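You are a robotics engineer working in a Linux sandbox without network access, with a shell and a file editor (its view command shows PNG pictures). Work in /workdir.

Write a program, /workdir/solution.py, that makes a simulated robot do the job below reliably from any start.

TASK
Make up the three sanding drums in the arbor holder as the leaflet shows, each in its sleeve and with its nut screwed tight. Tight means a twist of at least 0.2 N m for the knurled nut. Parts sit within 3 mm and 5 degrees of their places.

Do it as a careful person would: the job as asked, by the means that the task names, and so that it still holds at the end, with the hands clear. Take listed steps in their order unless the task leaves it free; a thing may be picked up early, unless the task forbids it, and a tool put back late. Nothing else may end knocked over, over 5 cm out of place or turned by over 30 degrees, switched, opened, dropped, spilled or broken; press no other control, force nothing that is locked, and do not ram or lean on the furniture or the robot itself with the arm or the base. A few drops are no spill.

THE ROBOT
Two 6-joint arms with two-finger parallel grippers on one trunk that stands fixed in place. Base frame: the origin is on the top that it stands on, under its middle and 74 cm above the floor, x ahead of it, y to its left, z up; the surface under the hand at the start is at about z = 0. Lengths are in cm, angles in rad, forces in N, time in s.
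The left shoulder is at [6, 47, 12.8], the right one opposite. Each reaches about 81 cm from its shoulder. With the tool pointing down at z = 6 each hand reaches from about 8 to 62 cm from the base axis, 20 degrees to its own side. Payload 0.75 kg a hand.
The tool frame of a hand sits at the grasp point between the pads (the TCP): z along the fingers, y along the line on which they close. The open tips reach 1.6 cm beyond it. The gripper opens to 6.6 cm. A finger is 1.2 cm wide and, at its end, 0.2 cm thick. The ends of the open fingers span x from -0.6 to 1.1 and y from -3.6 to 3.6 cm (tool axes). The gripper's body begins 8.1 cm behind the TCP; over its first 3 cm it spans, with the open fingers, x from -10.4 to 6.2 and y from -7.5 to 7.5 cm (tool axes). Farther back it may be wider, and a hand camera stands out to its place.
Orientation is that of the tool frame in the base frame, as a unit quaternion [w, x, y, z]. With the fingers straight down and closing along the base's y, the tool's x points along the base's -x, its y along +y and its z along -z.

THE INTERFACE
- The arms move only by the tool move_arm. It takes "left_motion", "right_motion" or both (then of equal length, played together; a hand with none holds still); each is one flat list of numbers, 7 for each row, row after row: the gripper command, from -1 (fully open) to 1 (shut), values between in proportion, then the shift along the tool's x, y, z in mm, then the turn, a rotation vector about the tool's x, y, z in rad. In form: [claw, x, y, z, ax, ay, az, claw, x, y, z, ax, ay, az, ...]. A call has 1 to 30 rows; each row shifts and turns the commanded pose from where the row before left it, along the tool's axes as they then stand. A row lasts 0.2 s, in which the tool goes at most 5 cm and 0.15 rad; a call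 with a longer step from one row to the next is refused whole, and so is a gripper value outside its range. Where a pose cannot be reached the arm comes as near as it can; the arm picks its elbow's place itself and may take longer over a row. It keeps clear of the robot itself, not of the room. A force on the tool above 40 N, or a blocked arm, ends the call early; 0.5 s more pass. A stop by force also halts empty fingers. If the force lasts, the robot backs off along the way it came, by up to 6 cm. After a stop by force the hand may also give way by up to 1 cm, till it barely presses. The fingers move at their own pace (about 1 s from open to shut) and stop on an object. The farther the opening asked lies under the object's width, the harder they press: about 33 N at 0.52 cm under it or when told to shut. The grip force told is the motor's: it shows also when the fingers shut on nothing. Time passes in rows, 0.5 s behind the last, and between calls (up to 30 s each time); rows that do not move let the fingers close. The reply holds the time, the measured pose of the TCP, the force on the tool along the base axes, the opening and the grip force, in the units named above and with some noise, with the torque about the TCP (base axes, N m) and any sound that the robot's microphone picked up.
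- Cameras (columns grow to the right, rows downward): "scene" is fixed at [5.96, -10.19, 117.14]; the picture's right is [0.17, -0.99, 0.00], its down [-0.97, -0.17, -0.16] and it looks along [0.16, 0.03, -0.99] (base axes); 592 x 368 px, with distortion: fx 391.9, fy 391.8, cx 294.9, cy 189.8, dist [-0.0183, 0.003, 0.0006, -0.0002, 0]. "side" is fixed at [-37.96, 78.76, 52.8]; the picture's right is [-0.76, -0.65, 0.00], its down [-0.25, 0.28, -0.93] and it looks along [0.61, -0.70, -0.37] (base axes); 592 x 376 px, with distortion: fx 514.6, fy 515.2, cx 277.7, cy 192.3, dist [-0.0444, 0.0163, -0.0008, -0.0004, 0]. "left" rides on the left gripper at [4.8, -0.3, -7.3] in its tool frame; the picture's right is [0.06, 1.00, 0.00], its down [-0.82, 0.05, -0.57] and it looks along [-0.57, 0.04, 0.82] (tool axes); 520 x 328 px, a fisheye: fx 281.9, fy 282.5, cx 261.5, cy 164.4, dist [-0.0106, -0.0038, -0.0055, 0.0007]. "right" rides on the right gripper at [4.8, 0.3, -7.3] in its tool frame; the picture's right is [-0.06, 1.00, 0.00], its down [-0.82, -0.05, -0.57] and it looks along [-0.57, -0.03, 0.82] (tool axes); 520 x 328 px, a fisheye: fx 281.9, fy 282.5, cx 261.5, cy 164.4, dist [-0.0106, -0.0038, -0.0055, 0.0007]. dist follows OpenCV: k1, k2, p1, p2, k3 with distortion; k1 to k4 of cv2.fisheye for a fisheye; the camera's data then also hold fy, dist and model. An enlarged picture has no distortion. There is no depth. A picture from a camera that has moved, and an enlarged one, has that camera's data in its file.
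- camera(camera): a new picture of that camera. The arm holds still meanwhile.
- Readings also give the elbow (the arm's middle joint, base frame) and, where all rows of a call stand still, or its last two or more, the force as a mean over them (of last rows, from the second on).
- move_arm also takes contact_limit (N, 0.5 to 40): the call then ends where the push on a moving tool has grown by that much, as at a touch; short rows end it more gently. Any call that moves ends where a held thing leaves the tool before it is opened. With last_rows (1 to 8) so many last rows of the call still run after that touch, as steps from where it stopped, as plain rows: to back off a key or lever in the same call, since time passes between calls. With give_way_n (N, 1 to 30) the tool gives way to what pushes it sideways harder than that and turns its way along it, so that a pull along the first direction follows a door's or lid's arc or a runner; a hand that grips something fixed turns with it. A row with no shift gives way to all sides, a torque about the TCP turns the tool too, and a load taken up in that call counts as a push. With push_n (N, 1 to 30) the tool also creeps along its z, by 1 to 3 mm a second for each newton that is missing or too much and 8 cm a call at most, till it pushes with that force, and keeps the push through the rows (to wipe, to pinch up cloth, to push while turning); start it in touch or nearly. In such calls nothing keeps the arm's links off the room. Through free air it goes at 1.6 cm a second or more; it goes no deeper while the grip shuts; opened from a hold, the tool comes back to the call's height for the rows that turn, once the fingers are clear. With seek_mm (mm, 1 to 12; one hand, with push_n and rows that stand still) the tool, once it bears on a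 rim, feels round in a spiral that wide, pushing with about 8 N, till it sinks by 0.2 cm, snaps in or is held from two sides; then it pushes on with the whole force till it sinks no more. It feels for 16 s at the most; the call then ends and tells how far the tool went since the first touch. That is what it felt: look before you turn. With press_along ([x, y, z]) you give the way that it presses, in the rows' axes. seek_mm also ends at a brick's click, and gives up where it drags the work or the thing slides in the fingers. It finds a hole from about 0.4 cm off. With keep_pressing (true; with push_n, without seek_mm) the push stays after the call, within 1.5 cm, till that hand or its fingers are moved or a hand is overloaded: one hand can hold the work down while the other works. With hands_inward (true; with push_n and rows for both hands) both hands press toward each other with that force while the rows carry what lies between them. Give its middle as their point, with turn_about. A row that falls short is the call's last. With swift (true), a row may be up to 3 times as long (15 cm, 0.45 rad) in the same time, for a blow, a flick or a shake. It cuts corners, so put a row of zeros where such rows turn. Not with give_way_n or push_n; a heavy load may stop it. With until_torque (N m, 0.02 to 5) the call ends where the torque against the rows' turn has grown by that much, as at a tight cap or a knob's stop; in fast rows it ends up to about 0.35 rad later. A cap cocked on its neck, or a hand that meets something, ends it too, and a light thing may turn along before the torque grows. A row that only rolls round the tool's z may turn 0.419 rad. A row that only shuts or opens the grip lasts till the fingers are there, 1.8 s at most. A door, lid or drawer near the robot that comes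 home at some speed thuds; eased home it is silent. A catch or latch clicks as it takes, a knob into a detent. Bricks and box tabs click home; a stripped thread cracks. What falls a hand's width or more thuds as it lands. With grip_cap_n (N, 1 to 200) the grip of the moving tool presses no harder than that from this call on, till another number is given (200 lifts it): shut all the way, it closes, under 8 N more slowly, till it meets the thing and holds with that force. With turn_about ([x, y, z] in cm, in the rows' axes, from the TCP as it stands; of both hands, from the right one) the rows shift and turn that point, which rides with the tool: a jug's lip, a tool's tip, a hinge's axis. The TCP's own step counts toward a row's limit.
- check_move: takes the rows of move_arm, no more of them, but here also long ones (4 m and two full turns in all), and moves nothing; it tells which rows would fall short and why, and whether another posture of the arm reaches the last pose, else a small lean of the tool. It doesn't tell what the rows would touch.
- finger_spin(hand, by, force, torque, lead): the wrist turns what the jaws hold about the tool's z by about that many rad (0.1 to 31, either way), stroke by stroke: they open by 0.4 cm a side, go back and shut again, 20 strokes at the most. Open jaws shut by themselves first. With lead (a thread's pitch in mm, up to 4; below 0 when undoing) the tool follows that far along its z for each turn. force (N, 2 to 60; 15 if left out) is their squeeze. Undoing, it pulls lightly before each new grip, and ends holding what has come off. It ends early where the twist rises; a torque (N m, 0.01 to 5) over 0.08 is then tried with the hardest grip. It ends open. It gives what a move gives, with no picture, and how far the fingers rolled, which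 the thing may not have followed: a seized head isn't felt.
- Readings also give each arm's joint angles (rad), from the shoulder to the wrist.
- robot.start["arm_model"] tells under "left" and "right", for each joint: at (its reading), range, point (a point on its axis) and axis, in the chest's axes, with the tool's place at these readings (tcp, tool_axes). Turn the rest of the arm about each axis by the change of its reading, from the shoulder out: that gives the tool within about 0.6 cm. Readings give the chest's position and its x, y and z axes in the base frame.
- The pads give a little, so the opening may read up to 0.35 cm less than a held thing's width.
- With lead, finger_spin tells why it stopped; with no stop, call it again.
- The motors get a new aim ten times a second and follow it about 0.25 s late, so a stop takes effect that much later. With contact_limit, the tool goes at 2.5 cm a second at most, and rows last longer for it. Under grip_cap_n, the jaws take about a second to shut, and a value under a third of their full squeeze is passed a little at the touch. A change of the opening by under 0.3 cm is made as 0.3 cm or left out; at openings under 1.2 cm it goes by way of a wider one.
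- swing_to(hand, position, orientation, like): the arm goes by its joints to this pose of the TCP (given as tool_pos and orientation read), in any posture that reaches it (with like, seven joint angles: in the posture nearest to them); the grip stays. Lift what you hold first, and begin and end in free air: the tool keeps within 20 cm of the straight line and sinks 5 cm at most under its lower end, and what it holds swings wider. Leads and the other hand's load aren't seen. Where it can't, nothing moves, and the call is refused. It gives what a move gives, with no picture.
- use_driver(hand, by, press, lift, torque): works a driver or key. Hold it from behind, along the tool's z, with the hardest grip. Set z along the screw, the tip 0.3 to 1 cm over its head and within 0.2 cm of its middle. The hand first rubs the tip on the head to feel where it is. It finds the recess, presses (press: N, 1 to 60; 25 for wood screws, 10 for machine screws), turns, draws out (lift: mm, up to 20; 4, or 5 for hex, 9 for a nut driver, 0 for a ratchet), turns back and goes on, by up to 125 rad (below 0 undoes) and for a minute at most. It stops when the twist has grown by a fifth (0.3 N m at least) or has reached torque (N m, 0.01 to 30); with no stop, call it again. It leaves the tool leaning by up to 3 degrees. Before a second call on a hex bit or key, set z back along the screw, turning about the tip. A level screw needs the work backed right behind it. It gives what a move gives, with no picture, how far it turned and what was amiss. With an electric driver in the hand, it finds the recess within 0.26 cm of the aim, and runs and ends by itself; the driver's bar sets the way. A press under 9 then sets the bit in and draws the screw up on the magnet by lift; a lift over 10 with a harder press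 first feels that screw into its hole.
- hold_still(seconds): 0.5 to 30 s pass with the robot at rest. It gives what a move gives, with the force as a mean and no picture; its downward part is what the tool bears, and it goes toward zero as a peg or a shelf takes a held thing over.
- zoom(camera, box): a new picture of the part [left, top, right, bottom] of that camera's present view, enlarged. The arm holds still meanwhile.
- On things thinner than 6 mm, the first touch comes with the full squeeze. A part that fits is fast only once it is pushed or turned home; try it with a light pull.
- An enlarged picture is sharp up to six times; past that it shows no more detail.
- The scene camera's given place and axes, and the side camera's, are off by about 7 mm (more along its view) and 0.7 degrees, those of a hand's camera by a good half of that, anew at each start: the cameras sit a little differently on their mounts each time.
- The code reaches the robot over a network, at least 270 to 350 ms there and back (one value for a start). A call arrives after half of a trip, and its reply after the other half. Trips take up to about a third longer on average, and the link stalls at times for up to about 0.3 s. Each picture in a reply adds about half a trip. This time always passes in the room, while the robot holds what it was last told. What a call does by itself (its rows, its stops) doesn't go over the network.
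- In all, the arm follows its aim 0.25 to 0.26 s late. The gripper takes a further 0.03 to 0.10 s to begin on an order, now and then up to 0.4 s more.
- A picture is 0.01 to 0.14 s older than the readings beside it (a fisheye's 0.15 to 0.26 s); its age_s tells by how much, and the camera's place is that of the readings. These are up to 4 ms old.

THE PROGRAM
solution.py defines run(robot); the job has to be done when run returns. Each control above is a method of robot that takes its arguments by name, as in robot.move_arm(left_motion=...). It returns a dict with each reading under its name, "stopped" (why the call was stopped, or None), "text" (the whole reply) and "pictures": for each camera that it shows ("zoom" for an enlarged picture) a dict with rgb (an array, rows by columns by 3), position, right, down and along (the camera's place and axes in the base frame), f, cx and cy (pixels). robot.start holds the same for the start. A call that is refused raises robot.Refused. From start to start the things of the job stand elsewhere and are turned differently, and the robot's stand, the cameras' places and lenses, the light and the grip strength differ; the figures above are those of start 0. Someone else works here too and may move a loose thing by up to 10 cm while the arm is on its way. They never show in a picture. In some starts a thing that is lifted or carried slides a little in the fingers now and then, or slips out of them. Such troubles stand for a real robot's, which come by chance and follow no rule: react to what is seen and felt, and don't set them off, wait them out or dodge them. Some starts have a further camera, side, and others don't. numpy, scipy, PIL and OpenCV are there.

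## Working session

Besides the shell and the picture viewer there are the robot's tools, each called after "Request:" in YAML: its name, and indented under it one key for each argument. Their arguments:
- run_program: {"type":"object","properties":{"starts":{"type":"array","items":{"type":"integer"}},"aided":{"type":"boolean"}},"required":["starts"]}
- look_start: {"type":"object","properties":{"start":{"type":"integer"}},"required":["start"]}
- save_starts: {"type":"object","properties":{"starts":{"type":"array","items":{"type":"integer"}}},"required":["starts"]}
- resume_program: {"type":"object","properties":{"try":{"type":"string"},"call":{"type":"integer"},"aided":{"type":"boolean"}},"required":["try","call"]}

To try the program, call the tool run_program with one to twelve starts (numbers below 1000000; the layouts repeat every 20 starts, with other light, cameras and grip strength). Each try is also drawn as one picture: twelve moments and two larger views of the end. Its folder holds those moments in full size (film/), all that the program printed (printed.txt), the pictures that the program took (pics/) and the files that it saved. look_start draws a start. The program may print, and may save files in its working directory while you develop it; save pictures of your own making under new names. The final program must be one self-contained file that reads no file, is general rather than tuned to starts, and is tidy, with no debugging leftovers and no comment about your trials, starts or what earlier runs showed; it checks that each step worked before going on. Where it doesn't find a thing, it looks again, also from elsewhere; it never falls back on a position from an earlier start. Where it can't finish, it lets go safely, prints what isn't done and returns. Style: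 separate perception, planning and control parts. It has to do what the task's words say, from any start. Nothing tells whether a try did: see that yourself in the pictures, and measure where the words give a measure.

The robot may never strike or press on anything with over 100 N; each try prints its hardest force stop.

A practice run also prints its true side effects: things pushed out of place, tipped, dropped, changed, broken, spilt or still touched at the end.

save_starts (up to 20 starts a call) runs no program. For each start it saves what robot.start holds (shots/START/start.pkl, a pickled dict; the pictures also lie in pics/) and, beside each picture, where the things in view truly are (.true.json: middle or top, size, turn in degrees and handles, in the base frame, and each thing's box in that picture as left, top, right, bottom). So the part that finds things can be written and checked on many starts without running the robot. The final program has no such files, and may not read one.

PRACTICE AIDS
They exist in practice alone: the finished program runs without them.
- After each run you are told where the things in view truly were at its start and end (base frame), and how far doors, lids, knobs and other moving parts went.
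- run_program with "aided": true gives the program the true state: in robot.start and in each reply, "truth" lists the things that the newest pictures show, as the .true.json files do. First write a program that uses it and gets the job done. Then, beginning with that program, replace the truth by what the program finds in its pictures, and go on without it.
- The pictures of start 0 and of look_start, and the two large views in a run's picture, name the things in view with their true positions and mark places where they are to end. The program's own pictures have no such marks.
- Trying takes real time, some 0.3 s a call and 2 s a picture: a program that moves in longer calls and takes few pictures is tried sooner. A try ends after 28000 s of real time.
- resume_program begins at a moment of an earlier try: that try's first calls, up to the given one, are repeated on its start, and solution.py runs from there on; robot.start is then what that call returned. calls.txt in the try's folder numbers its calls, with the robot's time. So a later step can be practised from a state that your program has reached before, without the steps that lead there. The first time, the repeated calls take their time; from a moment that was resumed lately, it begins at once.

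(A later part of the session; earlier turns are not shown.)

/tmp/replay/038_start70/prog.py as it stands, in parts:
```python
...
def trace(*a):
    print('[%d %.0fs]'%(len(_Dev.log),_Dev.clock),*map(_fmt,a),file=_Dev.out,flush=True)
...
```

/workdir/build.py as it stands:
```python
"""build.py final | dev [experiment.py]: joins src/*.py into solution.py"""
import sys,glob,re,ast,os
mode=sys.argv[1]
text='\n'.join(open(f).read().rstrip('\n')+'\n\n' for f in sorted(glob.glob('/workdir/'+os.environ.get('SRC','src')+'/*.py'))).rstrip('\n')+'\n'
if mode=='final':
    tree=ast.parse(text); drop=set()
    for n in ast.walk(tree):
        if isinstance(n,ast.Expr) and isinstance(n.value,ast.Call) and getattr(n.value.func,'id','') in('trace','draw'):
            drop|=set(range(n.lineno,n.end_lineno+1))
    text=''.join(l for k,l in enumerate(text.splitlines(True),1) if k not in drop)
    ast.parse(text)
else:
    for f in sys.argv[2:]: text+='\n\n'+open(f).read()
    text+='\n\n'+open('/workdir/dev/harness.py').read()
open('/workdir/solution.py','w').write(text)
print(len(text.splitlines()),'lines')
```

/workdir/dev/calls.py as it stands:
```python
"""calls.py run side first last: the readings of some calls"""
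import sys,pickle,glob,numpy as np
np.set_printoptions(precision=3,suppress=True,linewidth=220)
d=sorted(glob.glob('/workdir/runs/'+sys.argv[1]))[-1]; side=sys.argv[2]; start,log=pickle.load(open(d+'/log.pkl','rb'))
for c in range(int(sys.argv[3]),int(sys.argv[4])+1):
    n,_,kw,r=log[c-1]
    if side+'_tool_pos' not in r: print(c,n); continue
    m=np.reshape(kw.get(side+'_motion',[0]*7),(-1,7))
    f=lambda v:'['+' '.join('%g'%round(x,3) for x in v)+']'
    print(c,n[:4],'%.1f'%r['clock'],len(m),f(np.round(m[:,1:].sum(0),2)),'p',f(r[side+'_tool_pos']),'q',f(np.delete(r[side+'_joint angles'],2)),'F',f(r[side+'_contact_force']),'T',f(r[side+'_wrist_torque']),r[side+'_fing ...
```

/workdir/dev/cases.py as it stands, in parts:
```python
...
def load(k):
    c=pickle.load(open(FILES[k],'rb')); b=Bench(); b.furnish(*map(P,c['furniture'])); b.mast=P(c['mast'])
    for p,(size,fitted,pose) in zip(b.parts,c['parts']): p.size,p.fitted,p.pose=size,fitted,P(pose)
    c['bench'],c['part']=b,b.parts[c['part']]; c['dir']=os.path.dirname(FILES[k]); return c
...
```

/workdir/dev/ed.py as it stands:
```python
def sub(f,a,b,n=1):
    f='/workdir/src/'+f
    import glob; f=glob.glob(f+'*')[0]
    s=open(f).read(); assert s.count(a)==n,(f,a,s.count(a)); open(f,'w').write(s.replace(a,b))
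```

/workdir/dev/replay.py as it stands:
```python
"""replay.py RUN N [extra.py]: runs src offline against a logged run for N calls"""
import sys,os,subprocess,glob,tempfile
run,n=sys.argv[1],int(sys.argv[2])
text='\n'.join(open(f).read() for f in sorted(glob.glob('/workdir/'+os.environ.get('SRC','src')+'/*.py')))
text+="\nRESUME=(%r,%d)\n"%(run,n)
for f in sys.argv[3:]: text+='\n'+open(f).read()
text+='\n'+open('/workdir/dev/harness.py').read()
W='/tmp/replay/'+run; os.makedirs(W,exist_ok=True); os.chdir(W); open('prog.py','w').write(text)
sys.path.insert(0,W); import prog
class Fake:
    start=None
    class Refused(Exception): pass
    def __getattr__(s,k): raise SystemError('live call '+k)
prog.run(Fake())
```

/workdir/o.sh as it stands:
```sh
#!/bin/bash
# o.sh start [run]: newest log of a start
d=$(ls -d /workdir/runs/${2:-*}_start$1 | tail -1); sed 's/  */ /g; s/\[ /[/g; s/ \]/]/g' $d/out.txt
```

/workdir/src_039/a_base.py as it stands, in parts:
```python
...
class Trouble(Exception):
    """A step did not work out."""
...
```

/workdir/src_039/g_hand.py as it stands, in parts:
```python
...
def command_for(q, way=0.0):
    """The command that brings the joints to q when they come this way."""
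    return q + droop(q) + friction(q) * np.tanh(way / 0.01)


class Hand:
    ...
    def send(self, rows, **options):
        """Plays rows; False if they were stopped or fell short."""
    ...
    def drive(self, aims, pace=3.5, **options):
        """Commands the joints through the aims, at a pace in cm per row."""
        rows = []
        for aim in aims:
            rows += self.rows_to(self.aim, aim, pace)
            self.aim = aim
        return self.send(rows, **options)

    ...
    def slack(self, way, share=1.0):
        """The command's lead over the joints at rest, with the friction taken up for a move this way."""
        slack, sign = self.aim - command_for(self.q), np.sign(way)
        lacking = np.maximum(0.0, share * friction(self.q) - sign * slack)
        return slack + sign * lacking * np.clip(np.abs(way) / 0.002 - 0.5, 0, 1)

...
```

```bash
cd /workdir && ./o.sh 51 030 | grep -B7 -A4 "STOPPED" | cut -c1-150; python3 dev/calls.py 030_start51 left 226 234 | cut -c1-250; echo;  ./o.sh 4 033 | grep -B7 -A4 "STOPPED move_arm stopped in row 1 (left hand): the force" | cut -c1-150; python3 dev/calls.py 033_start4 left 404 411 | cut -c1-250
```

```text
[225 397s] lower [1.5 -0.43 -65.43] F [-0.4 0.5 6.]
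[226 398s] lower [1.99 -1.51 -65.52] F [-0.6 0.9 8.2]
[227 399s] lower [2.2 -1.9 -66.34] F [-0.6 1. 8.9]
[228 400s] lower [2.65 -2.44 -67.42] F [-0.2 -0.2 8.8]
[229 401s] lower [2.79 -2.61 -67.82] F [-0.9 1.8 9.]
[230 401s] hold medium drum [-2.72 0.19 2.79 0.34 2.93 -0.] 286 345 0.829 gap 3.740
[230 401s] left -0.009
[231 404s] STOPPED move_arm stopped in row 1 (left hand): the force on the tool passed its limit at 40 N (the readings are from after the stop); the c
[234 408s] seated medium drum [-0.21 -0.37 0.04 -0.07 0.04 -0.] 374 414
[234 408s] ===== small drum small left 0.200 0.165
[238 416s] sight small drum <[23.74 27.38 0.04] tilt 0.1 yaw 0> moved [-0. 0.02 0.06] 317 355
[239 418s] settle 1 [0.15 -0.34 1.81]
--
[389 633s] seated medium sleeve [0.4 -0. -0.69 0.05 0.09 -0.] 317 344
[389 633s] ===== nut medium right 0.000 0.502
[392 645s] sight nut <[19.07 -4.06 0.17] tilt 0.1 yaw -0> moved [-0.08 -0.04 0.17] 194 230
[393 647s] settle 1 [0.12 1.12 1.75]
[394 647s] sight nut <[19.09 -4.06 0.14] tilt 0.1 yaw -0> moved [0.02 0. -0.03] 194 229
[400 656s] settle 5 [0.35 0.78 -0.26]
[401 658s] gap 2.490 width 2.600
[402 660s] STOPPED move_arm stopped in row 5 (right hand): the held thing left the tool; the commanded pose is now the measured one
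[403 660s] TROUBLE the right arm was stopped
[422 674s] strays [[15.0, 48.0], [36.0, -17.0], [36.0, 14.0], [19.0, -4.0], [-9.0, -18.0], [-9.0, 16.0], [36.0, -17.0]]
[424 688s] berthed nut <[37.22 7.88 9.55] tilt 0.1 yaw 0> 0.000
[424 688s] berthed nut <[37.19 -1.59 9.57] tilt 0.0 yaw 0> 0.000
--
[761 1168s] ===== nut large right 0.000 0.640
[764 1176s] sight nut <[19.25 -3.62 0.18] tilt 0.1 yaw 0> moved [-0.04 -0.06 0.19] 191 229
[766 1180s] settle 2 [0.51 0.33 -0.29]
[767 1180s] sight nut <[19.25 -3.62 0.12] tilt 0.2 yaw 0> moved [-0. 0. -0.06] 200 229
[769 1184s] settle 1 [-0.45 0.15 0.15]
[770 1186s] gap 2.460 width 2.600
[772 1189s] hold nut [-0.17 0.2 -0.86 -0.02 0.37 0.] 160 164 0.976 gap 2.460
[773 1192s] STOPPED move_arm stopped in row 5 (right hand): the held thing left the tool; the commanded pose is now the measured one
[774 1192s] TROUBLE the right arm was stopped on its way
[792 1203s] strays [[15.0, 48.0], [23.0, -4.0], [36.0, -17.0], [36.0, 14.0], [22.0, -4.0], [-9.0, -17.0], [-9.0, 16.0], [36.0, -17.0]]
[794 1216s] berthed nut <[37.22 7.88 9.55] tilt 0.1 yaw 0> 0.000
[794 1216s] berthed nut <[37.24 -11.03 9.5] tilt 0.1 yaw 0> 0.000
226 move 398.1 1 [0.88 0.06 2.32 -0 -0 -0] p [37.58 -1.13 7.59] q [0.984 0.588 1.26 0.019 0.93 -0.016] F [-0.6 0.9 8.2] T [0.08 0.06 0.01] 3.74 9.7 
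227 move 399.2 1 [0.89 0.06 2.31 -0 -0 -0] p [37.6 -1.15 7.51] q [0.984 0.588 1.264 0.021 0.922 -0.016] F [-0.6 1 8.9] T [0.11 0.06 0.01] 3.74 9.8 
228 move 400.2 1 [0.9 0.06 2.3 -0 -0 -0] p [37.64 -1.19 7.4] q [0.984 0.588 1.269 0.021 0.913 -0.016] F [-0.2 -0.2 8.8] T [0.08 0.09 0.06] 3.77 10.8 
229 move 401.2 1 [0.9 0.06 2.3 -0 -0 -0] p [37.65 -1.2 7.36] q [0.984 0.588 1.271 0.021 0.909 -0.016] F [-0.9 1.8 9] T [0.1 0.11 0.04] 3.74 10.4 
230 zoom
231 move 404.1 1 [-12.06 -1.38 -16.47 0 -0.04 0.01] p [37.47 -1.13 7.35] q [0.983 0.586 1.271 0.031 0.918 -0.016] F [1.9 -0.1 0.4] T [0.08 -0.11 -0.05] 3.71 8.5 stopped in row 1 (left hand): the force 
232 move 405.4 1 [0 0 0 0 0 0] p [37.3 -1.21 7.37] q [0.986 0.588 1.271 0.035 0.922 -0.016] F [-1.3 2.7 0.4] T [-0.06 -0.04 0.01] 5.6 0.0 
233 move 408.4 10 [-25.62 -1.9 -60.87 0 -0.02 0] p [37.15 -1.28 12.6] q [0.988 0.548 1.157 0.033 1.079 -0.007] F [0.8 -1.8 -2.8] T [0.03 -0.02 0] 5.6 0.2 
234 zoom

[401 632s] lower [1.5 -0.23 -52.38] F [-0.8 0. 0.8]
[402 633s] lower [1.73 -0.69 -60.26] F [-2.3 -0.5 2.9]
[403 634s] lower [1.46 -0.58 -62.46] F [-0.7 0.2 3.4]
[404 635s] lower [1.28 -0.75 -64.21] F [-1.8 0.3 3.5]
[405 636s] lower [1.58 -0.82 -65.12] F [-0.1 0.7 9.2]
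[406 636s] hold medium drum [-1.72 -0. -0.01 0.04 2.42 0.] 306 359 0.852 gap 3.710
[406 636s] left -0.014
[408 639s] STOPPED move_arm stopped in row 1 (left hand): the force on the tool passed its limit at 40 N (the readings are from after the stop); the c
[410 642s] seated medium drum [-0.64 -0.86 -0.14 -0.08 -0.13 0.] 377 440
[410 642s] ===== large drum <[10. 15. 0.] tilt 0.0 yaw -0> left -0.838 2.037
[414 650s] sight large drum <[53.46 7.58 2.71] tilt 86.7 yaw 170> moved [0.02 0. -0.05] 431 544
[417 655s] sight large drum <[53.4 7.56 2.7] tilt 86.8 yaw 170> moved [-0.06 -0.02 -0.01] 354 431
404 move 635.0 1 [0.45 -0.16 2.43 0 -0 0] p [37.97 3.93 7.5] q [0.949 0.565 1.267 -0.054 1.131 0] F [-1.8 0.3 3.5] T [0.1 0.17 -0.05] 3.71 11.0 
405 move 636.0 1 [0.46 -0.16 2.43 0 -0 0] p [37.99 3.93 7.41] q [0.949 0.565 1.272 -0.054 1.124 0] F [-0.1 0.7 9.2] T [0.11 0.15 0.05] 3.71 11.2 
406 zoom
407 move 638.3 3 [-4.97 -2.58 -12.31 -0 -0.02 0] p [37.99 3.92 7.4] q [0.949 0.565 1.272 -0.054 1.122 0] F [2.2 -2.1 0.2] T [0.1 0.08 -0.02] 3.7 10.9 
408 move 639.4 1 [0 0 0 0 0 0] p [37.71 3.56 7.47] q [0.956 0.565 1.271 -0.049 1.119 0] F [-0.9 0.9 -1] T [-0.02 -0.02 -0.04] 5.6 0.2 stopped in row 1 (left hand): the force 
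409 move 642.2 10 [-14.83 3.83 -63.2 -0 -0.02 -0.01] p [37.98 3.87 12.64] q [0.951 0.527 1.159 -0.054 1.272 0.005] F [-0.3 -0.1 -2.6] T [-0.01 -0.01 -0.04] 5.62 0.1 
410 zoom
411 move 646.9 1 [0 0 0 0 0 0] p [37.91 3.78 12.96] q [0.951 0.525 1.152 -0.049 1.279 0.007] F [0.2 -0.1 -2.5] T [-0.02 -0.08 0.05] 6.59 0.1 
```

```bash
cd /workdir && PYTHONPATH=dev python3 - <<'EOF'
from ed import sub
sub('g_', """        self.stopped = bool(reply['stopped']) or 'out of reach' in reply['text']
""", """        self.stopped = reply['stopped'] or ('fell short' if 'out of reach' in reply['text'] else '')
""")
sub('g_', """        return self.send(rows, **options)

""", """        return self.send(rows)

    def go(self, aims, pace):
        \"\"\"Drives through aims that must be reached.\"\"\"
        if not self.drive(aims, pace):
            raise Trouble(f'the {self.side} arm {self.stopped}')

""")
sub('g_', "def drive(self, aims, pace=3.5, **options):", "def drive(self, aims, pace=3.5):")
sub('g_', "self.adrift = self.stopped\n", "self.adrift = bool(self.stopped)\n")
sub('g_', """        if not self.drive(aims, 2.5 if self.load else 4.0):
            raise Trouble(f'the {self.side} arm was stopped on its way')
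""", """        self.go(aims, 2.5 if self.load else 4.0)
""")
sub('g_', """        if not self.drive([command_for(q) + slack for q in path], pace):
            raise Trouble(f'the {self.side} arm was stopped')
""", """        self.go([command_for(q) + slack for q in path], pace)
""")
sub('g_', """        if not self.drive([command_for(self.q + way) + self.slack(way, 0.7)], pace):
            raise Trouble(f'the {self.side} arm was stopped')
""", """        self.go([command_for(self.q + way) + self.slack(way, 0.7)], pace)
""")
sub('h_', """                trace('TROUBLE', trouble)
""", """                trace('TROUBLE', trouble)
                print(f'Mishap: {trouble}.')
""")
EOF
grep -n "drive(" src/*.py; timeout 500 python3 dev/replay.py 038_start70 200 2>&1 | tail -3 | cut -c1-200; python3 build.py dev
```

```text
src/g_hand.py:69:    def drive(self, aims, pace=3.5):
src/g_hand.py:79:        if not self.drive(aims, pace):
src/g_hand.py:95:        self.drive([command_for(self.planner.folded(self.q[0])), command_for(self.home)])
src/g_hand.py:168:        self.drive([command_for(self.q)], 0.5)
                          ^^^^^^^^^^^^^^^^^^^^^^^^^^^^^^^^^
SystemError: live call zoom

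2466 lines
```

Request:
run_program:
  starts: [85,86,87,88,89,90,91,92,93,94,95,96]
  aided: true

```text
start 85: the program ran to its end; ended at 1661 s after 1107 calls; force stops 0; side effects: none; picture: runs/040_start85/film.png
truly, at the start (base frame, cm): arbor middle [10.5, 22.0, 5.0], turned -90.0 degrees; small rubber drum middle [9.9, 30.8, 2.7], turned -27.0 degrees; small sanding sleeve middle [33.1, -4.3, 2.5], turned 14.0 degrees; arbor middle [10.5, 16.5, 5.0], turned -73.0 degrees; medium rubber drum middle [30.4, 25.0, 2.7], turned -165.0 degrees; medium sanding sleeve middle [7.2, -8.3, 2.5], turned -84.0 degrees; arbor middle [10.5, 11.0, 5.0], turned -56.0 degrees; large rubber drum middle [34.9, 12.6, 2.7], turned -67.0 degrees; large sanding sleeve middle [11.6, 0.8, 2.5], turned 143.0 degrees; knurled nut middle [16.4, 27.5, 0.7], turned -37.0 degrees; knurled nut middle [27.5, -14.5, 0.7], turned -32.0 degrees; knurled nut middle [25.3, -23.8, 0.7], turned 42.0 degrees
truly, at the end (base frame, cm): arbor middle [22.6, 13.5, 5.4], turned 150.0 degrees; small rubber drum middle [22.6, 13.5, 6.1], turned 73.0 degrees; small sanding sleeve middle [22.6, 13.5, 6.2], turned -103.0 degrees; arbor middle [22.6, -5.5, 5.4], turned -26.0 degrees; medium rubber drum middle [22.6, 4.0, 6.2], turned 160.0 degrees; medium sanding sleeve middle [22.6, 3.9, 6.2], turned -110.0 degrees; arbor middle [22.6, 4.0, 5.4], turned -97.0 degrees; large rubber drum middle [22.5, -5.5, 6.1], turned -86.0 degrees; large sanding sleeve middle [22.6, -5.5, 6.2], turned -164.0 degrees; knurled nut middle [22.6, 13.5, 9.5], turned -169.0 degrees; knurled nut middle [22.6, -5.5, 9.5], turned -54.0 degrees; knurled nut middle [22.6, 4.0, 9.5], turned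 54.0 degrees; locker door middle [17.0, -86.2, 3.7], turned -93.0 degrees; stile middle [33.0, -95.9, 0.9], turned 1.0 degrees
The three sanding drums are made up.

start 86: the program ran to its end; ended at 1787 s after 1170 calls; force stops 0; side effects: none; picture: runs/040_start86/film.png
truly, at the start (base frame, cm): arbor middle [15.5, 22.0, 5.0], turned -90.0 degrees; small rubber drum middle [33.8, 24.9, 2.7], turned -153.0 degrees; small sanding sleeve middle [6.1, 7.3, 2.5], turned -178.0 degrees; arbor middle [15.5, 16.5, 5.0], turned -73.0 degrees; medium rubber drum middle [33.0, 34.9, 2.7], turned -95.0 degrees; medium sanding sleeve middle [35.2, 0.4, 2.5], turned 33.0 degrees; arbor middle [15.5, 11.0, 5.0], turned -56.0 degrees; large rubber drum middle [23.6, 26.1, 2.7], turned 89.0 degrees; large sanding sleeve middle [12.6, -27.0, 2.5], turned 71.0 degrees; knurled nut middle [31.2, -18.9, 0.7], turned -60.0 degrees; knurled nut middle [17.9, 1.4, 0.7], turned 103.0 degrees; knurled nut middle [27.0, -28.0, 0.7], turned 19.0 degrees; leaflet middle [51.8, 2.1, 13.3], turned -89.0 degrees
truly, at the end (base frame, cm): arbor middle [27.6, 13.5, 5.4], turned -147.0 degrees; small rubber drum middle [27.6, 13.5, 6.1], turned 131.0 degrees; small sanding sleeve middle [27.7, 13.5, 6.2], turned 151.0 degrees; arbor middle [27.6, -5.5, 5.4], turned 93.0 degrees; medium rubber drum middle [27.6, 4.0, 6.1], turned -143.0 degrees; medium sanding sleeve middle [27.5, 4.0, 6.2], turned 119.0 degrees; arbor middle [27.6, 4.0, 5.4], turned -96.0 degrees; large rubber drum middle [27.6, -5.5, 6.1], turned -109.0 degrees; large sanding sleeve middle [27.6, -5.6, 6.2], turned -120.0 degrees; knurled nut middle [27.6, -5.5, 9.5], turned 135.0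 degrees; knurled nut middle [27.6, 13.5, 9.5], turned 145.0 degrees; knurled nut middle [27.6, 4.0, 9.5], turned 29.0 degrees; locker door middle [22.0, -86.2, 3.7], turned -93.0 degrees; locker door middle [3.0, -86.2, 3.7], turned -88.0 degrees; stile middle [38.0, -95.9, 0.9], turned 1.0 degrees
Mishap: the nut is not where it was.
The three sanding drums are made up.

start 87: the program ran to its end; ended at 1671 s after 1091 calls; force stops 0; side effects: none; picture: runs/040_start87/film.png
truly, at the start (base frame, cm): arbor middle [15.5, 12.0, 5.0], turned -90.0 degrees; small rubber drum middle [34.0, 12.8, 2.7], turned -78.0 degrees; small sanding sleeve middle [35.2, -31.4, 2.5], turned 167.0 degrees; arbor middle [15.5, 6.5, 5.0], turned -73.0 degrees; medium rubber drum middle [45.5, 25.1, 2.7], turned -43.0 degrees; medium sanding sleeve middle [26.3, -29.9, 2.5], turned 51.0 degrees; arbor middle [15.5, 1.0, 5.0], turned -56.0 degrees; large rubber drum middle [43.2, 13.0, 2.7], turned -76.0 degrees; large sanding sleeve middle [16.8, -32.7, 2.5], turned 176.0 degrees; knurled nut middle [15.2, -6.7, 0.7], turned -120.0 degrees; knurled nut middle [37.0, 1.9, 0.7], turned -3.0 degrees; knurled nut middle [22.7, -44.3, 0.7], turned 34.0 degrees; leaflet middle [53.4, -16.7, 13.3], turned -83.0 degrees
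truly, at the end (base frame, cm): arbor middle [27.6, -6.0, 5.4], turned -92.0 degrees; small rubber drum middle [27.6, 3.6, 6.1], turned 90.0 degrees; small sanding sleeve middle [27.6, 3.5, 6.2], turned 24.0 degrees; arbor middle [27.6, 3.5, 5.4], turned 155.0 degrees; medium rubber drum middle [27.6, -6.0, 6.1], turned -87.0 degrees; medium sanding sleeve middle [27.7, -5.9, 6.2], turned 75.0 degrees; arbor middle [27.6, -15.5, 5.4], turned -96.0 degrees; large rubber drum middle [27.6, -15.5, 6.1], turned -65.0 degrees; large sanding sleeve middle [27.6, -15.5, 6.2], turned 39.0 degrees; knurled nut middle [27.6, 3.5, 9.5], turned 70.0 degrees; knurled nut middle [27.6, -6.0, 9.5], turned 6.0 degrees; knurled nut middle [27.6, -15.5, 9.5], turned 65.0 degrees; locker door middle [22.0, -96.2, 3.7], turned -93.0 degrees
The three sanding drums are made up.

start 88: the program ran to its end; ended at 1671 s after 1100 calls; force stops 0; side effects: none; picture: runs/040_start88/film.png
truly, at the start (base frame, cm): arbor middle [25.5, 22.0, 5.0], turned -90.0 degrees; small rubber drum middle [44.8, 22.4, 2.7], turned -55.0 degrees; small sanding sleeve middle [25.9, -10.6, 2.5], turned 34.0 degrees; arbor middle [25.5, 16.5, 5.0], turned -73.0 degrees; medium rubber drum middle [30.5, 28.6, 2.7], turned 170.0 degrees; medium sanding sleeve middle [48.5, -22.3, 2.5], turned -151.0 degrees; arbor middle [25.5, 11.0, 5.0], turned -56.0 degrees; large rubber drum middle [25.0, 42.2, 2.7], turned -44.0 degrees; large sanding sleeve middle [46.7, -41.4, 2.5], turned 141.0 degrees; knurled nut middle [32.7, -23.4, 0.7], turned -88.0 degrees; knurled nut middle [47.7, 13.1, 0.7], turned 79.0 degrees; knurled nut middle [50.8, -30.6, 0.7], turned 11.0 degrees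; leaflet middle [64.7, 2.6, 13.3], turned -93.0 degrees
truly, at the end (base frame, cm): arbor middle [37.6, 13.5, 5.4], turned -154.0 degrees; small rubber drum middle [37.6, 13.5, 6.1], turned -144.0 degrees; small sanding sleeve middle [37.6, 13.4, 6.2], turned -13.0 degrees; arbor middle [37.6, 4.0, 5.4], turned -89.0 degrees; medium rubber drum middle [37.6, 4.0, 6.2], turned 92.0 degrees; medium sanding sleeve middle [37.5, 4.0, 6.2], turned 166.0 degrees; arbor middle [37.6, -5.5, 5.4], turned -91.0 degrees; large rubber drum middle [37.6, -5.5, 6.1], turned 60.0 degrees; large sanding sleeve middle [37.6, -5.5, 6.2], turned -173.0 degrees; knurled nut middle [37.6, 13.5, 9.5], turned -98.0 degrees; knurled nut middle [37.6, 4.0, 9.5], turned -5.0 degrees; knurled nut middle [37.6, -5.5, 9.5], turned 32.0 degrees; locker door middle [32.0, -86.2, 3.7], turned -93.0 degrees; locker door middle [13.0, -86.2, 3.7], turned -88.0 degrees
The three sanding drums are made up.

start 89: the program ran to its end; ended at 1891 s after 1229 calls; force stops 0; side effects: none; picture: runs/040_start89/film.png
truly, at the start (base frame, cm): arbor middle [20.5, 27.0, 5.0], turned -90.0 degrees; small rubber drum middle [42.5, 32.6, 2.7], turned 113.0 degrees; small sanding sleeve middle [27.3, -13.0, 2.5], turned 18.0 degrees; arbor middle [20.5, 21.5, 5.0], turned -73.0 degrees; medium rubber drum middle [25.6, 39.3, 2.7], turned 72.0 degrees; medium sanding sleeve middle [33.3, -31.7, 2.5], turned -51.0 degrees; arbor middle [20.5, 16.0, 5.0], turned -56.0 degrees; large rubber drum middle [44.4, 6.5, 2.7], turned 151.0 degrees; large sanding sleeve middle [36.1, -18.8, 2.5], turned 154.0 degrees; knurled nut middle [24.2, -22.3, 0.7], turned 41.0 degrees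; knurled nut middle [16.0, -12.1, 0.7], turned -99.0 degrees; knurled nut middle [20.2, 9.8, 0.7], turned 16.0 degrees; locker door middle [27.0, -81.2, 3.7], turned -93.0 degrees; leaflet middle [60.4, 7.2, 13.3], turned -87.0 degrees
truly, at the end (base frame, cm): arbor middle [32.6, 18.5, 5.4], turned -92.0 degrees; small rubber drum middle [32.6, 18.5, 6.1], turned 117.0 degrees; small sanding sleeve middle [32.5, 18.4, 6.2], turned 32.0 degrees; arbor middle [32.6, 9.0, 5.4], turned -36.0 degrees; medium rubber drum middle [32.6, 9.0, 6.2], turned 28.0 degrees; medium sanding sleeve middle [32.7, 9.0, 6.2], turned -25.0 degrees; arbor middle [32.6, -0.5, 5.4], turned -32.0 degrees; large rubber drum middle [32.6, -0.5, 6.1], turned 130.0 degrees; large sanding sleeve middle [32.5, -0.5, 6.2], turned 160.0 degrees; knurled nut middle [32.6, 18.5, 9.5], turned 85.0 degrees; knurled nut middle [32.6, -0.5, 9.5], turned -124.0 degrees; knurled nut middle [32.6, 9.0, 9.5], turned 24.0 degrees; locker door middle [27.0, -81.2, 3.7], turned -93.0 degrees; locker door middle [8.0, -81.2, 3.7], turned -88.0 degrees; stile middle [43.0, -90.9, 0.9], turned 1.0 degrees
Mishap: the medium sleeve is not where it was.
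The three sanding drums are made up.

start 90: the program ran to its end; ended at 1725 s after 1136 calls; force stops 0; side effects: none; picture: runs/040_start90/film.png
truly, at the start (base frame, cm): arbor middle [15.5, 12.0, 5.0], turned -90.0 degrees; small rubber drum middle [40.9, 9.0, 2.7], turned 59.0 degrees; small sanding sleeve middle [0.2, -17.5, 2.5], turned 19.0 degrees; arbor middle [15.5, 6.5, 5.0], turned -73.0 degrees; medium rubber drum middle [33.1, 20.7, 2.7], turned 34.0 degrees; medium sanding sleeve middle [15.7, -36.3, 2.5], turned 43.0 degrees; arbor middle [15.5, 1.0, 5.0], turned -56.0 degrees; large rubber drum middle [38.1, -5.5, 2.7], turned -81.0 degrees; large sanding sleeve middle [29.1, -26.2, 2.5], turned -132.0 degrees; knurled nut middle [38.3, -13.8, 0.7], turned 104.0 degrees; knurled nut middle [44.1, -32.7, 0.7], turned 112.0 degrees; knurled nut middle [36.3, -38.2, 0.7], turned 57.0 degrees; leaflet middle [55.8, -6.1, 13.3], turned -90.0 degrees
truly, at the end (base frame, cm): arbor middle [27.6, -6.0, 5.4], turned -91.0 degrees; small rubber drum middle [27.6, 3.5, 6.2], turned -43.0 degrees; small sanding sleeve middle [27.6, 3.6, 6.2], turned -22.0 degrees; arbor middle [27.6, 3.5, 5.4], turned -34.0 degrees; medium rubber drum middle [27.6, -6.0, 6.1], turned 9.0 degrees; medium sanding sleeve middle [27.5, -5.9, 6.2], turned 56.0 degrees; arbor middle [27.6, -15.5, 5.4], turned -153.0 degrees; large rubber drum middle [27.6, -15.5, 6.1], turned -123.0 degrees; large sanding sleeve middle [27.7, -15.5, 6.2], turned -179.0 degrees; knurled nut middle [27.6, -15.5, 9.5], turned 40.0 degrees; knurled nut middle [27.6, -6.0, 9.5], turned 159.0 degrees; knurled nut middle [27.6, 3.5, 9.5], turned 103.0 degrees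; locker door middle [22.0, -96.2, 3.7], turned -93.0 degrees
Mishap: the large sleeve is not in the fingers as it should be.
The three sanding drums are made up.

start 91: the program ran to its end; ended at 1688 s after 1101 calls; force stops 0; side effects: none; picture: runs/040_start91/film.png
truly, at the start (base frame, cm): arbor middle [25.5, 17.0, 5.0], turned -90.0 degrees; small rubber drum middle [24.1, 28.0, 2.7], turned -58.0 degrees; small sanding sleeve middle [47.9, -9.5, 2.5], turned 2.0 degrees; arbor middle [25.5, 11.5, 5.0], turned -73.0 degrees; medium rubber drum middle [49.4, 6.1, 2.7], turned -117.0 degrees; medium sanding sleeve middle [25.1, -10.1, 2.5], turned 30.0 degrees; arbor middle [25.5, 6.0, 5.0], turned -56.0 degrees; large rubber drum middle [54.3, 25.3, 2.7], turned 91.0 degrees; large sanding sleeve middle [12.7, -15.7, 2.5], turned 64.0 degrees; knurled nut middle [19.6, -3.5, 0.7], turned 114.0 degrees; knurled nut middle [45.5, -0.6, 0.7], turned -147.0 degrees; knurled nut middle [33.8, -36.3, 0.7], turned -6.0 degrees; leaflet middle [64.2, -3.5, 13.3], turned -89.0 degrees
truly, at the end (base frame, cm): arbor middle [37.6, 8.5, 5.4], turned -90.0 degrees; small rubber drum middle [37.7, 8.5, 6.2], turned -57.0 degrees; small sanding sleeve middle [37.7, 8.5, 6.2], turned -23.0 degrees; arbor middle [37.6, -1.0, 5.4], turned 147.0 degrees; medium rubber drum middle [37.6, -1.0, 6.1], turned 102.0 degrees; medium sanding sleeve middle [37.7, -1.0, 6.2], turned -103.0 degrees; arbor middle [37.6, -10.5, 5.4], turned -92.0 degrees; large rubber drum middle [37.6, -10.5, 6.1], turned 48.0 degrees; large sanding sleeve middle [37.5, -10.5, 6.2], turned 31.0 degrees; knurled nut middle [37.6, -10.5, 9.5], turned 75.0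 degrees; knurled nut middle [45.5, -0.6, 0.7], turned -147.0 degrees; knurled nut middle [37.6, -1.0, 9.5], turned -106.0 degrees; leaflet middle [64.2, -3.5, 13.3], turned -89.0 degrees
linkage.crank), math.sin(q[1] + q[2])
                           ~^^^
TypeError: 'NoneType' object is not subscriptable

start 92: the program ran to its end; ended at 2779 s after 1824 calls; force stops 0; side effects: none; picture: runs/040_start92/film.png
truly, at the start (base frame, cm): arbor middle [15.5, 12.0, 5.0], turned -90.0 degrees; small rubber drum middle [34.9, 32.7, 2.7], turned -3.0 degrees; small sanding sleeve middle [35.3, -18.8, 2.5], turned 99.0 degrees; arbor middle [15.5, 6.5, 5.0], turned -73.0 degrees; medium rubber drum middle [12.0, 18.6, 2.7], turned 7.0 degrees; medium sanding sleeve middle [26.5, -31.2, 2.5], turned -50.0 degrees; arbor middle [15.5, 1.0, 5.0], turned -56.0 degrees; large rubber drum middle [38.2, 9.8, 2.7], turned 28.0 degrees; large sanding sleeve middle [38.5, -33.0, 2.5], turned -4.0 degrees; knurled nut middle [34.4, -12.8, 0.7], turned 146.0 degrees; knurled nut middle [9.0, -10.3, 0.7], turned 20.0 degrees; knurled nut middle [22.2, -37.8, 0.7], turned -88.0 degrees; leaflet middle [54.8, -4.4, 13.3], turned -92.0 degrees
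truly, at the end (base frame, cm): arbor middle [27.6, -6.0, 5.4], turned -96.0 degrees; small rubber drum middle [27.6, 3.5, 6.1], turned -58.0 degrees; small sanding sleeve middle [27.6, 3.5, 6.2], turned -13.0 degrees; arbor middle [27.6, 3.5, 5.4], turned -97.0 degrees; medium rubber drum middle [27.6, -6.0, 6.1], turned 8.0 degrees; medium sanding sleeve middle [27.6, -6.0, 6.2], turned -43.0 degrees; arbor middle [27.6, -15.5, 5.4], turned -90.0 degrees; large rubber drum middle [27.6, -15.5, 6.1], turned 13.0 degrees; large sanding sleeve middle [27.6, -15.4, 6.2], turned 0.0 degrees; knurled nut middle [27.6, -6.0, 9.5], turned 27.0 degrees; knurled nut middle [27.6, 3.5, 9.5], turned -16.0 degrees; knurled nut middle [27.6, -15.5, 9.5], turned -69.0 degrees; locker door middle [22.0, -96.2, 3.7], turned -93.0 degrees
The three sanding drums are made up.

start 93: the program ran to its end; ended at 2835 s after 1916 calls; force stops 0; side effects: none; picture: runs/040_start93/film.png
truly, at the start (base frame, cm): arbor middle [25.5, 12.0, 5.0], turned -90.0 degrees; small rubber drum middle [20.9, 24.0, 2.7], turned -102.0 degrees; small sanding sleeve middle [49.7, -18.2, 2.5], turned 103.0 degrees; arbor middle [25.5, 6.5, 5.0], turned -73.0 degrees; medium rubber drum middle [48.6, 10.9, 2.7], turned -107.0 degrees; medium sanding sleeve middle [51.6, -27.1, 2.5], turned 139.0 degrees; arbor middle [25.5, 1.0, 5.0], turned -56.0 degrees; large rubber drum middle [24.2, -10.6, 2.7], turned -31.0 degrees; large sanding sleeve middle [40.3, -27.2, 2.5], turned -101.0 degrees; knurled nut middle [48.8, -6.8, 0.7], turned -92.0 degrees; knurled nut middle [25.5, -32.5, 0.7], turned 76.0 degrees; knurled nut middle [19.1, -36.8, 0.7], turned -146.0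 degrees; leaflet middle [65.1, 0.0, 13.3], turned -87.0 degrees
truly, at the end (base frame, cm): arbor middle [37.6, 3.5, 5.4], turned -95.0 degrees; small rubber drum middle [37.6, 3.5, 6.1], turned -121.0 degrees; small sanding sleeve middle [37.6, 3.4, 6.2], turned 126.0 degrees; arbor middle [37.6, -6.0, 5.4], turned -157.0 degrees; medium rubber drum middle [37.7, -6.0, 6.1], turned -132.0 degrees; medium sanding sleeve middle [37.7, -6.0, 6.2], turned 159.0 degrees; arbor middle [37.6, -15.5, 5.4], turned -91.0 degrees; large rubber drum middle [37.6, -15.5, 6.2], turned -57.0 degrees; large sanding sleeve middle [37.6, -15.5, 6.2], turned -101.0 degrees; knurled nut middle [37.6, 3.5, 9.5], turned -25.0 degrees; knurled nut middle [37.6, -6.0, 9.5], turned 76.0 degrees; knurled nut middle [37.6, -15.5, 9.5], turned -156.0 degrees; locker door middle [32.0, -96.2, 3.7], turned -93.0 degrees; locker door middle [13.0, -96.2, 3.7], turned -88.0 degrees
The three sanding drums are made up.

start 94: the program ran to its end; ended at 1981 s after 1304 calls; force stops 0; side effects: none; picture: runs/040_start94/film.png
truly, at the start (base frame, cm): arbor middle [15.5, 17.0, 5.0], turned -90.0 degrees; small rubber drum middle [3.2, 20.3, 2.7], turned 36.0 degrees; small sanding sleeve middle [5.8, -19.3, 2.5], turned 48.0 degrees; arbor middle [15.5, 11.5, 5.0], turned -73.0 degrees; medium rubber drum middle [23.9, 19.3, 2.7], turned -113.0 degrees; medium sanding sleeve middle [38.9, 1.3, 2.5], turned 54.0 degrees; arbor middle [15.5, 6.0, 5.0], turned -56.0 degrees; large rubber drum middle [34.5, 20.3, 2.7], turned -152.0 degrees; large sanding sleeve middle [36.8, -27.8, 2.5], turned 165.0 degrees; knurled nut middle [25.9, 27.3, 0.7], turned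 105.0 degrees; knurled nut middle [38.9, -9.8, 0.7], turned -117.0 degrees; knurled nut middle [37.1, 9.6, 0.7], turned -34.0 degrees
truly, at the end (base frame, cm): arbor middle [27.6, -1.0, 5.4], turned -91.0 degrees; small rubber drum middle [27.6, 8.5, 6.1], turned 61.0 degrees; small sanding sleeve middle [27.6, 8.5, 6.2], turned -3.0 degrees; arbor middle [27.6, 8.5, 5.4], turned -35.0 degrees; medium rubber drum middle [27.6, -1.0, 6.2], turned -124.0 degrees; medium sanding sleeve middle [27.6, -1.0, 6.2], turned 40.0 degrees; arbor middle [27.6, -10.5, 5.4], turned -94.0 degrees; large rubber drum middle [27.6, -10.6, 6.1], turned 172.0 degrees; large sanding sleeve middle [27.6, -10.5, 6.2], turned -179.0 degrees; knurled nut middle [27.6, 8.5, 9.5], turned 71.0 degrees; knurled nut middle [27.6, -1.0, 9.5], turned -107.0 degrees; knurled nut middle [27.6, -10.5, 9.5], turned -120.0 degrees; locker door middle [22.0, -91.2, 3.7], turned -93.0 degrees
The three sanding drums are made up.

start 95: the program ran to its end; ended at 2305 s after 1480 calls; force stops 0; side effects: none; picture: runs/040_start95/film.png
truly, at the start (base frame, cm): arbor middle [15.5, 12.0, 5.0], turned -90.0 degrees; small rubber drum middle [35.7, 5.2, 2.7], turned -135.0 degrees; small sanding sleeve middle [17.7, -29.7, 2.5], turned 32.0 degrees; arbor middle [15.5, 6.5, 5.0], turned -73.0 degrees; medium rubber drum middle [8.8, 13.7, 2.7], turned 68.0 degrees; medium sanding sleeve middle [6.4, -18.9, 2.5], turned 76.0 degrees; arbor middle [15.5, 1.0, 5.0], turned -56.0 degrees; large rubber drum middle [9.6, 29.9, 2.7], turned 96.0 degrees; large sanding sleeve middle [34.9, -33.9, 2.5], turned -112.0 degrees; knurled nut middle [39.3, -20.1, 0.7],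 turned -76.0 degrees; knurled nut middle [7.1, -5.3, 0.7], turned 34.0 degrees; knurled nut middle [39.5, -7.5, 0.7], turned -51.0 degrees; leaflet middle [53.2, -3.6, 13.3], turned -88.0 degrees
truly, at the end (base frame, cm): arbor middle [27.6, 3.5, 5.4], turned -97.0 degrees; small rubber drum middle [27.6, 3.5, 6.1], turned -104.0 degrees; small sanding sleeve middle [27.5, 3.4, 6.2], turned 37.0 degrees; arbor middle [27.6, -6.0, 5.4], turned -157.0 degrees; medium rubber drum middle [27.6, -6.0, 6.1], turned 73.0 degrees; medium sanding sleeve middle [27.6, -6.1, 6.2], turned 37.0 degrees; arbor middle [27.6, -15.5, 5.4], turned -153.0 degrees; large rubber drum middle [27.6, -15.5, 6.1], turned -85.0 degrees; large sanding sleeve middle [27.6, -15.5, 6.2], turned -152.0 degrees; knurled nut middle [27.6, 3.5, 9.5], turned -122.0 degrees; knurled nut middle [27.6, -15.5, 9.5], turned 91.0 degrees; knurled nut middle [27.6, -6.0, 9.5], turned -146.0 degrees; locker door middle [22.0, -96.2, 3.7], turned -93.0 degrees
Mishap: the right arm stopped in row 19 (right hand): the held thing left the tool; the commanded pose is now the measured one.
Mishap: the fingers missed the nut.
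The three sanding drums are made up.

start 96: the program ran to its end; ended at 1725 s after 1169 calls; force stops 0; side effects: none; picture: runs/040_start96/film.png
truly, at the start (base frame, cm): arbor middle [20.5, 17.0, 5.0], turned -90.0 degrees; small rubber drum middle [31.0, 35.6, 2.7], turned 80.0 degrees; small sanding sleeve middle [23.0, -39.1, 2.5], turned -33.0 degrees; arbor middle [20.5, 11.5, 5.0], turned -73.0 degrees; medium rubber drum middle [38.3, 25.0, 2.7], turned 23.0 degrees; medium sanding sleeve middle [21.2, -30.5, 2.5], turned -110.0 degrees; arbor middle [20.5, 6.0, 5.0], turned -56.0 degrees; large rubber drum middle [16.0, 27.4, 2.7], turned 128.0 degrees; large sanding sleeve middle [10.2, -29.8, 2.5], turned 110.0 degrees; knurled nut middle [37.6, -20.1, 0.7], turned -82.0 degrees; knurled nut middle [33.7, -33.6, 0.7], turned -167.0 degrees; knurled nut middle [2.9, -18.9, 0.7], turned -101.0 degrees; leaflet middle [59.9, -1.7, 13.3], turned -95.0 degrees
truly, at the end (base frame, cm): arbor middle [32.6, 8.5, 5.4], turned -90.0 degrees; small rubber drum middle [32.6, 8.5, 6.2], turned 48.0 degrees; small sanding sleeve middle [32.6, 8.5, 6.2], turned -148.0 degrees; arbor middle [32.6, -1.0, 5.4], turned -36.0 degrees; medium rubber drum middle [32.6, -1.0, 6.2], turned 70.0 degrees; medium sanding sleeve middle [32.6, -1.0, 6.2], turned 11.0 degrees; arbor middle [32.6, -10.5, 5.4], turned -152.0 degrees; large rubber drum middle [32.6, -10.4, 6.1], turned -179.0 degrees; large sanding sleeve middle [32.7, -10.4, 6.2], turned -114.0 degrees; knurled nut middle [32.6, 8.5, 9.5], turned -47.0 degrees; knurled nut middle [32.6, -10.5, 9.5], turned 146.0 degrees; knurled nut middle [32.6, -1.0, 9.5], turned -141.0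 degrees; locker door middle [27.0, -91.2, 3.7], turned -93.0 degrees; locker door middle [8.0, -91.2, 3.7], turned -88.0 degrees
The three sanding drums are made up.
```

```bash
cd /workdir; ./o.sh 91 040 | tail -45 | cut -c1-200; python3 - <<'EOF'
import pickle
s,log=pickle.load(open('/workdir/runs/040_start91/log.pkl','rb'))
print(len(log))
EOF
python3 dev/calls.py 040_start91 right 1095 1101 | cut -c1-260;python3 dev/calls.py 040_start91 left 1095 1101 | cut -c1-260
```

```text
[1093 1672s] roll -1.958 twist 0.213 F [2.6 9.4 -0.6] gap 2.420 [0.69 -0.19 1.71]
[1094 1673s] roll -1.840 twist 0.274 F [3.4 10.8 -3.5] gap 2.460 [0.75 -0.18 1.74]
[1095 1674s] roll -1.721 twist 0.281 F [4.7 13. -2.6] gap 2.460 [0.84 -0.18 1.73]
[1098 1679s] SCREWED [0.21 0.21 0.21 0.23 0.25 0.25 0.26 0.28 0.32] [0.03 -0.04 -0.02]
[1098 1679s] ===== nut <[16. 0. 0.] tilt 0.0 yaw -0> right 0.400 4.543
[1098 1679s] way 2 0.000
[1101 1687s] Traceback (most recent call last):
 File "solution.py", line 2463, in run
 try: _run(logged)
 ~~~~^^^^^^^^
 File "solution.py", line 2398, in run
 job.work()
 ~~~~~~~~^^
 File "solution.py", line 2379, in work
 self.step()
 ~~~~~~~~~^^
 File "solution.py", line 2366, in step
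 self.carry_out(choose_errand(self.planners, bench, lacking[0]))
 ~~~~~~~~~~~~~~^^^^^^^^^^^^^^^^^^^^^^^^^^^^^^^^^^^^^^^^^^^^^^^^^
 File "solution.py", line 2339, in carry_out
 carry.pick()
 ~~~~~~~~~~^^
 File "solution.py", line 1991, in pick
 self.sight(2.0)
 ~~~~~~~~~~^^^^^
 File "solution.py", line 1960, in sight
 picture = self.hand.look_at(part, reach + 0.5)
 File "solution.py", line 1790, in look_at
 return self.look((pose or part.pose).outer(part.shape.surface), margin, [part])
 ~~~~~~~~~^^^^^^^^^^^^^^^^^^^^^^^^^^^^^^^^^^^^^^^^^^^^^^^^^^^^^^^^^^^^^^^
 File "solution.py", line 1787, in look
 return self.develop(self.robot.zoom(camera=self.side, box=box)['pictures']['zoom'], without)
 ~~~~~~~~~~~~^^^^^^^^^^^^^^^^^^^^^^^^^^^^^^^^^^^^^^^^^^^^^^^^^^^^^^^^^^^^^^^^^^^^^^^^^
 File "solution.py", line 1771, in develop
 picture.tool = self.calibration.tool(picture.joints)
 ~~~~~~~~~~~~~~~~~~~~~^^^^^^^^^^^^^^^^
 File "solution.py", line 947, in tool
 return self.foot(values) @ self.linkage.tool(q + self.joint_errors(q, values))
 ~~~~~~~~~~~~~~~~~^^^^^^^^^^^
 File "solution.py", line 936, in joint_errors
 upper, fore = math.sin(q[1] + self.linkage.crank), math.sin(q[1] + q[2])
 ~^^^
TypeError: 'NoneType' object is not subscriptable

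[1101 1687s] END real 1877.799 cpu 104.913
1101
1095 move 1674.2 1 [0 0 0 0 0 0.12] p [36.62 -9.57 10.46] q [0.895 0.435 1.375 -0.028 1.272 -1.721] F [4.7 13 -2.6] T [-0.17 0.12 0.45] 2.46 31.3 
1096 move 1675.5 1 [0 0 0 0 0 0] p [37.6 -10.92 10.25] q [0.867 0.435 1.382 -0.038 1.283 -1.703] F [2.4 3.6 0.4] T [0.04 -0.03 0.04] 4.37 0.1 
1097 move 1676.5 1 [-0.16 -4.25 0.94 0.01 0 -0.02] p [37.61 -10.92 10.25] q [0.866 0.435 1.382 -0.038 1.283 -1.705] F [-0.6 -0.8 0.4] T [0.02 0.04 -0.07] 4.37 0.1 
1098 move 1679.2 9 [2.55 -4.41 -53.73 0.02 0 0.01] p [37.71 -10.77 14.83] q [0.867 0.41 1.267 -0.038 1.419 -1.714] F [-0.7 -0.2 -2.6] T [0.05 0.01 -0.03] 4.37 0.1 
1099 move 1686.2 9 [4.71 -125.46 89.33 0.04 -0.39 0.45] p [45.55 -0.35 7.94] q [0.754 1.115 0.258 0.356 1.665 -1.325] F [-2.2 -1.5 0.1] T [-0.02 0.07 -0.03] 4.37 0.1 
1100 move 1687.2 1 [0 0 0 0 0 0] p [45.6 -0.28 7.88] q [0.754 1.119 0.251 0.356 1.665 -1.325] F [-1.2 -2.7 0.4] T [-0.05 0.06 -0.01] 4.37 0.1 
1101 zoom
1095 move 1674.2 1 [0 0 0 0 0 0] p [28.98 61.09 24.87] q [-0.55 -0.297 1.813 0 1.62 0] F [0.8 -0.3 0.2] T [0 -0.02 -0.01] 4.33 0.1 
1096 move 1675.5 1 [0 0 0 0 0 0] p [28.98 61.09 24.87] q [-0.55 -0.297 1.813 0 1.62 0] F [-0.3 0 0.5] T [0 0.01 -0.02] 4.33 0.1 
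1097 move 1676.5 1 [0 0 0 0 0 0] p [28.98 61.09 24.87] q [-0.55 -0.297 1.813 0 1.62 0] F [0.7 -0.7 1.1] T [0 0.01 0.04] 4.33 0.0 
1098 move 1679.2 1 [0 0 0 0 0 0] p [28.98 61.09 24.87] q [-0.55 -0.297 1.813 0 1.62 0] F [0.2 -0.3 -0.1] T [0.01 0 0.01] 4.33 0.1 
1099 move 1686.2 1 [0 0 0 0 0 0] p [28.98 61.09 24.87] q [-0.55 -0.297 1.813 0 1.62 0] F [0.6 -0.2 0.4] T [-0.01 -0.03 0] 4.33 0.1 
1100 move 1687.2 1 [0 0 0 0 0 0] p [28.98 61.09 24.87] q [-0.55 -0.297 1.813 0 1.62 0] F [-0.5 0.4 -0.6] T [-0.02 -0.01 0] 4.33 0.1 
1101 zoom
```

```bash
cd /workdir && grep -l REFUSED runs/03*/out.txt runs/040*/out.txt | wc -l; grep -h REFUSED runs/03[4-9]*/out.txt runs/040*/out.txt | cut -c1-200 | head -5; ./o.sh 90 040 | grep -B22 -A14 TROUBLE | grep -v "way " | cut -c1-170; echo; ./o.sh 95 040 | grep -B14 -A14 "TROUBLE the fingers" | grep -v "way " | cut -c1-170
```

```text
1
[732 1223s] REFUSED move_arm row 1 steps farther than a row can; nothing moved
[364 586s] lower [1.84 3.47 -10.87] F [0.7 0.8 8.1]
[365 587s] lower [1.78 4.16 -13.56] F [-0.5 0.8 8.9]
[366 587s] hold large sleeve [0.13 0.64 6.44 0.58 4.8 -0.] 126 413 0.305 gap 5.410
[367 587s] hold large sleeve [-4.34 0.52 9.64 0.14 11.24 0.] 245 417 0.588 gap 5.410
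[367 587s] left 4.701
[367 587s] lower [-1.18 0.73 -3.99] F [-0.5 0.8 8.9]
[368 590s] lower [-0.81 1.71 -4.46] F [-1.7 -0.4 10.]
[369 591s] lower [-0.13 2.78 -6.36] F [-1.5 1.3 10.1]
[370 592s] lower [0.25 3.68 -8.43] F [-0.1 0.6 9.7]
[371 593s] lower [-0.07 3.24 -12.06] F [1.2 0.7 6.9]
[372 593s] hold large sleeve [-0. 0.33 9.91 0.15 -7.65 0.] 135 415 0.325 gap 5.410
[373 593s] hold large sleeve [-0.63 -1.27 0.33 -0.69 0.02 0.] 133 416 0.320 gap 5.410
[378 604s] lower [-1.19 -1.34 18.71] F [1.3 -0.4 2.4]
[379 605s] lower [-1.17 -0.54 15.76] F [0.5 -0.1 1.5]
[380 606s] lower [-0.62 1.5 13.2] F [-0.5 0.7 1.7]
[381 608s] lower [-0.2 1.63 11.63] F [1.3 -0.4 1.6]
[382 609s] lower [0.03 0.87 8.77] F [1.2 -0.1 2.9]
[383 610s] lower [-0.03 0.36 7.37] F [-0.1 -0.3 1.8]
[384 611s] lower [4.19 0.14 6.49] F [0.7 0.1 2.4]
[385 613s] lower [5.77 -7.19 2.04] F [1.5 -0.4 1.]
[386 615s] lower [-4.35 -5.54 -2.75] F [-0.8 -7.9 12.6]
[386 615s] TROUBLE the large sleeve is not in the fingers as it should be
[406 628s] blobs [(np.float64(11.0), np.float64(-52.0), 4.0), (np.float64(10.0), np.float64(-57.0), 0.5625), (np.float64(18.0), np.float64(-54.0), 1.0), (np.float64(28.0)
[409 641s] berthed [0.43]
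[413 646s] berthed [0.5]
[417 652s] berthed [0.5]
[418 652s] inspected [28.16 -26.44 2.] 0.982 large sleeve <[28.07 -26.22 0.01] tilt 0.0 yaw -0>
[418 652s] ===== large sleeve large right 0.350 0.389
[421 682s] sight large sleeve <[28.06 -26.22 -0.02] tilt 0.1 yaw -0> moved [-0.01 0. -0.03] 411 415
[422 684s] settle 1 [0.23 0.9 2.67]
[423 684s] sight large sleeve <[28.07 -26.23 -0.06] tilt 0.1 yaw 0> moved [0.01 -0.01 -0.04] 393 397

[1152 1806s] berthed [0.]
[1156 1811s] berthed [0.]
[1160 1819s] berthed [0.]
[1161 1819s] inspected [10.03 -29.73 2.] 0.816 nut <[10.14 -29.62 0.12] tilt 0.0 yaw -0>
[1161 1819s] ===== nut <[13. -9. 0.] tilt 0.0 yaw -0> right -0.400 3.856
[1164 1848s] sight nut <[10.09 -29.65 0.8] tilt 0.0 yaw 0> moved [-0.05 -0.03 0.67] 140 149
[1165 1850s] settle 1 [0.47 0.23 1.14]
[1166 1850s] sight nut <[10.13 -29.65 0.68] tilt 0.0 yaw -0> moved [0.04 0. -0.11] 143 149
[1170 1856s] settle 3 [0.1 0.66 0.89]
[1171 1858s] gap 0.000 width 2.600
[1171 1858s] TROUBLE the fingers missed the nut
[1187 1870s] blobs [(np.float64(10.0), np.float64(-30.0), 11.25), (np.float64(13.0), np.float64(14.0), 2.875), (np.float64(20.0), np.float64(-57.0), 1.625), (np.float64(2
[1190 1882s] berthed [0.]
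[1194 1887s] berthed [0.]
[1198 1894s] berthed [0.]
[1199 1894s] inspected [10.06 -29.84 2.] 0.799 nut <[10.16 -29.76 0.11] tilt 0.0 yaw -0>
[1199 1894s] ===== nut <[10. -9. 0.] tilt 0.0 yaw -0> right 0.400 4.010
[1203 1929s] sight nut <[10.2 -29.82 0.03] tilt 0.1 yaw 0> moved [0.04 -0.06 -0.08] 225 234
[1204 1931s] settle 1 [0.67 0.5 0.71]
[1205 1931s] sight nut <[10.16 -29.82 -0.01] tilt 0.1 yaw 0> moved [-0.04 -0. -0.04] 229 234
```

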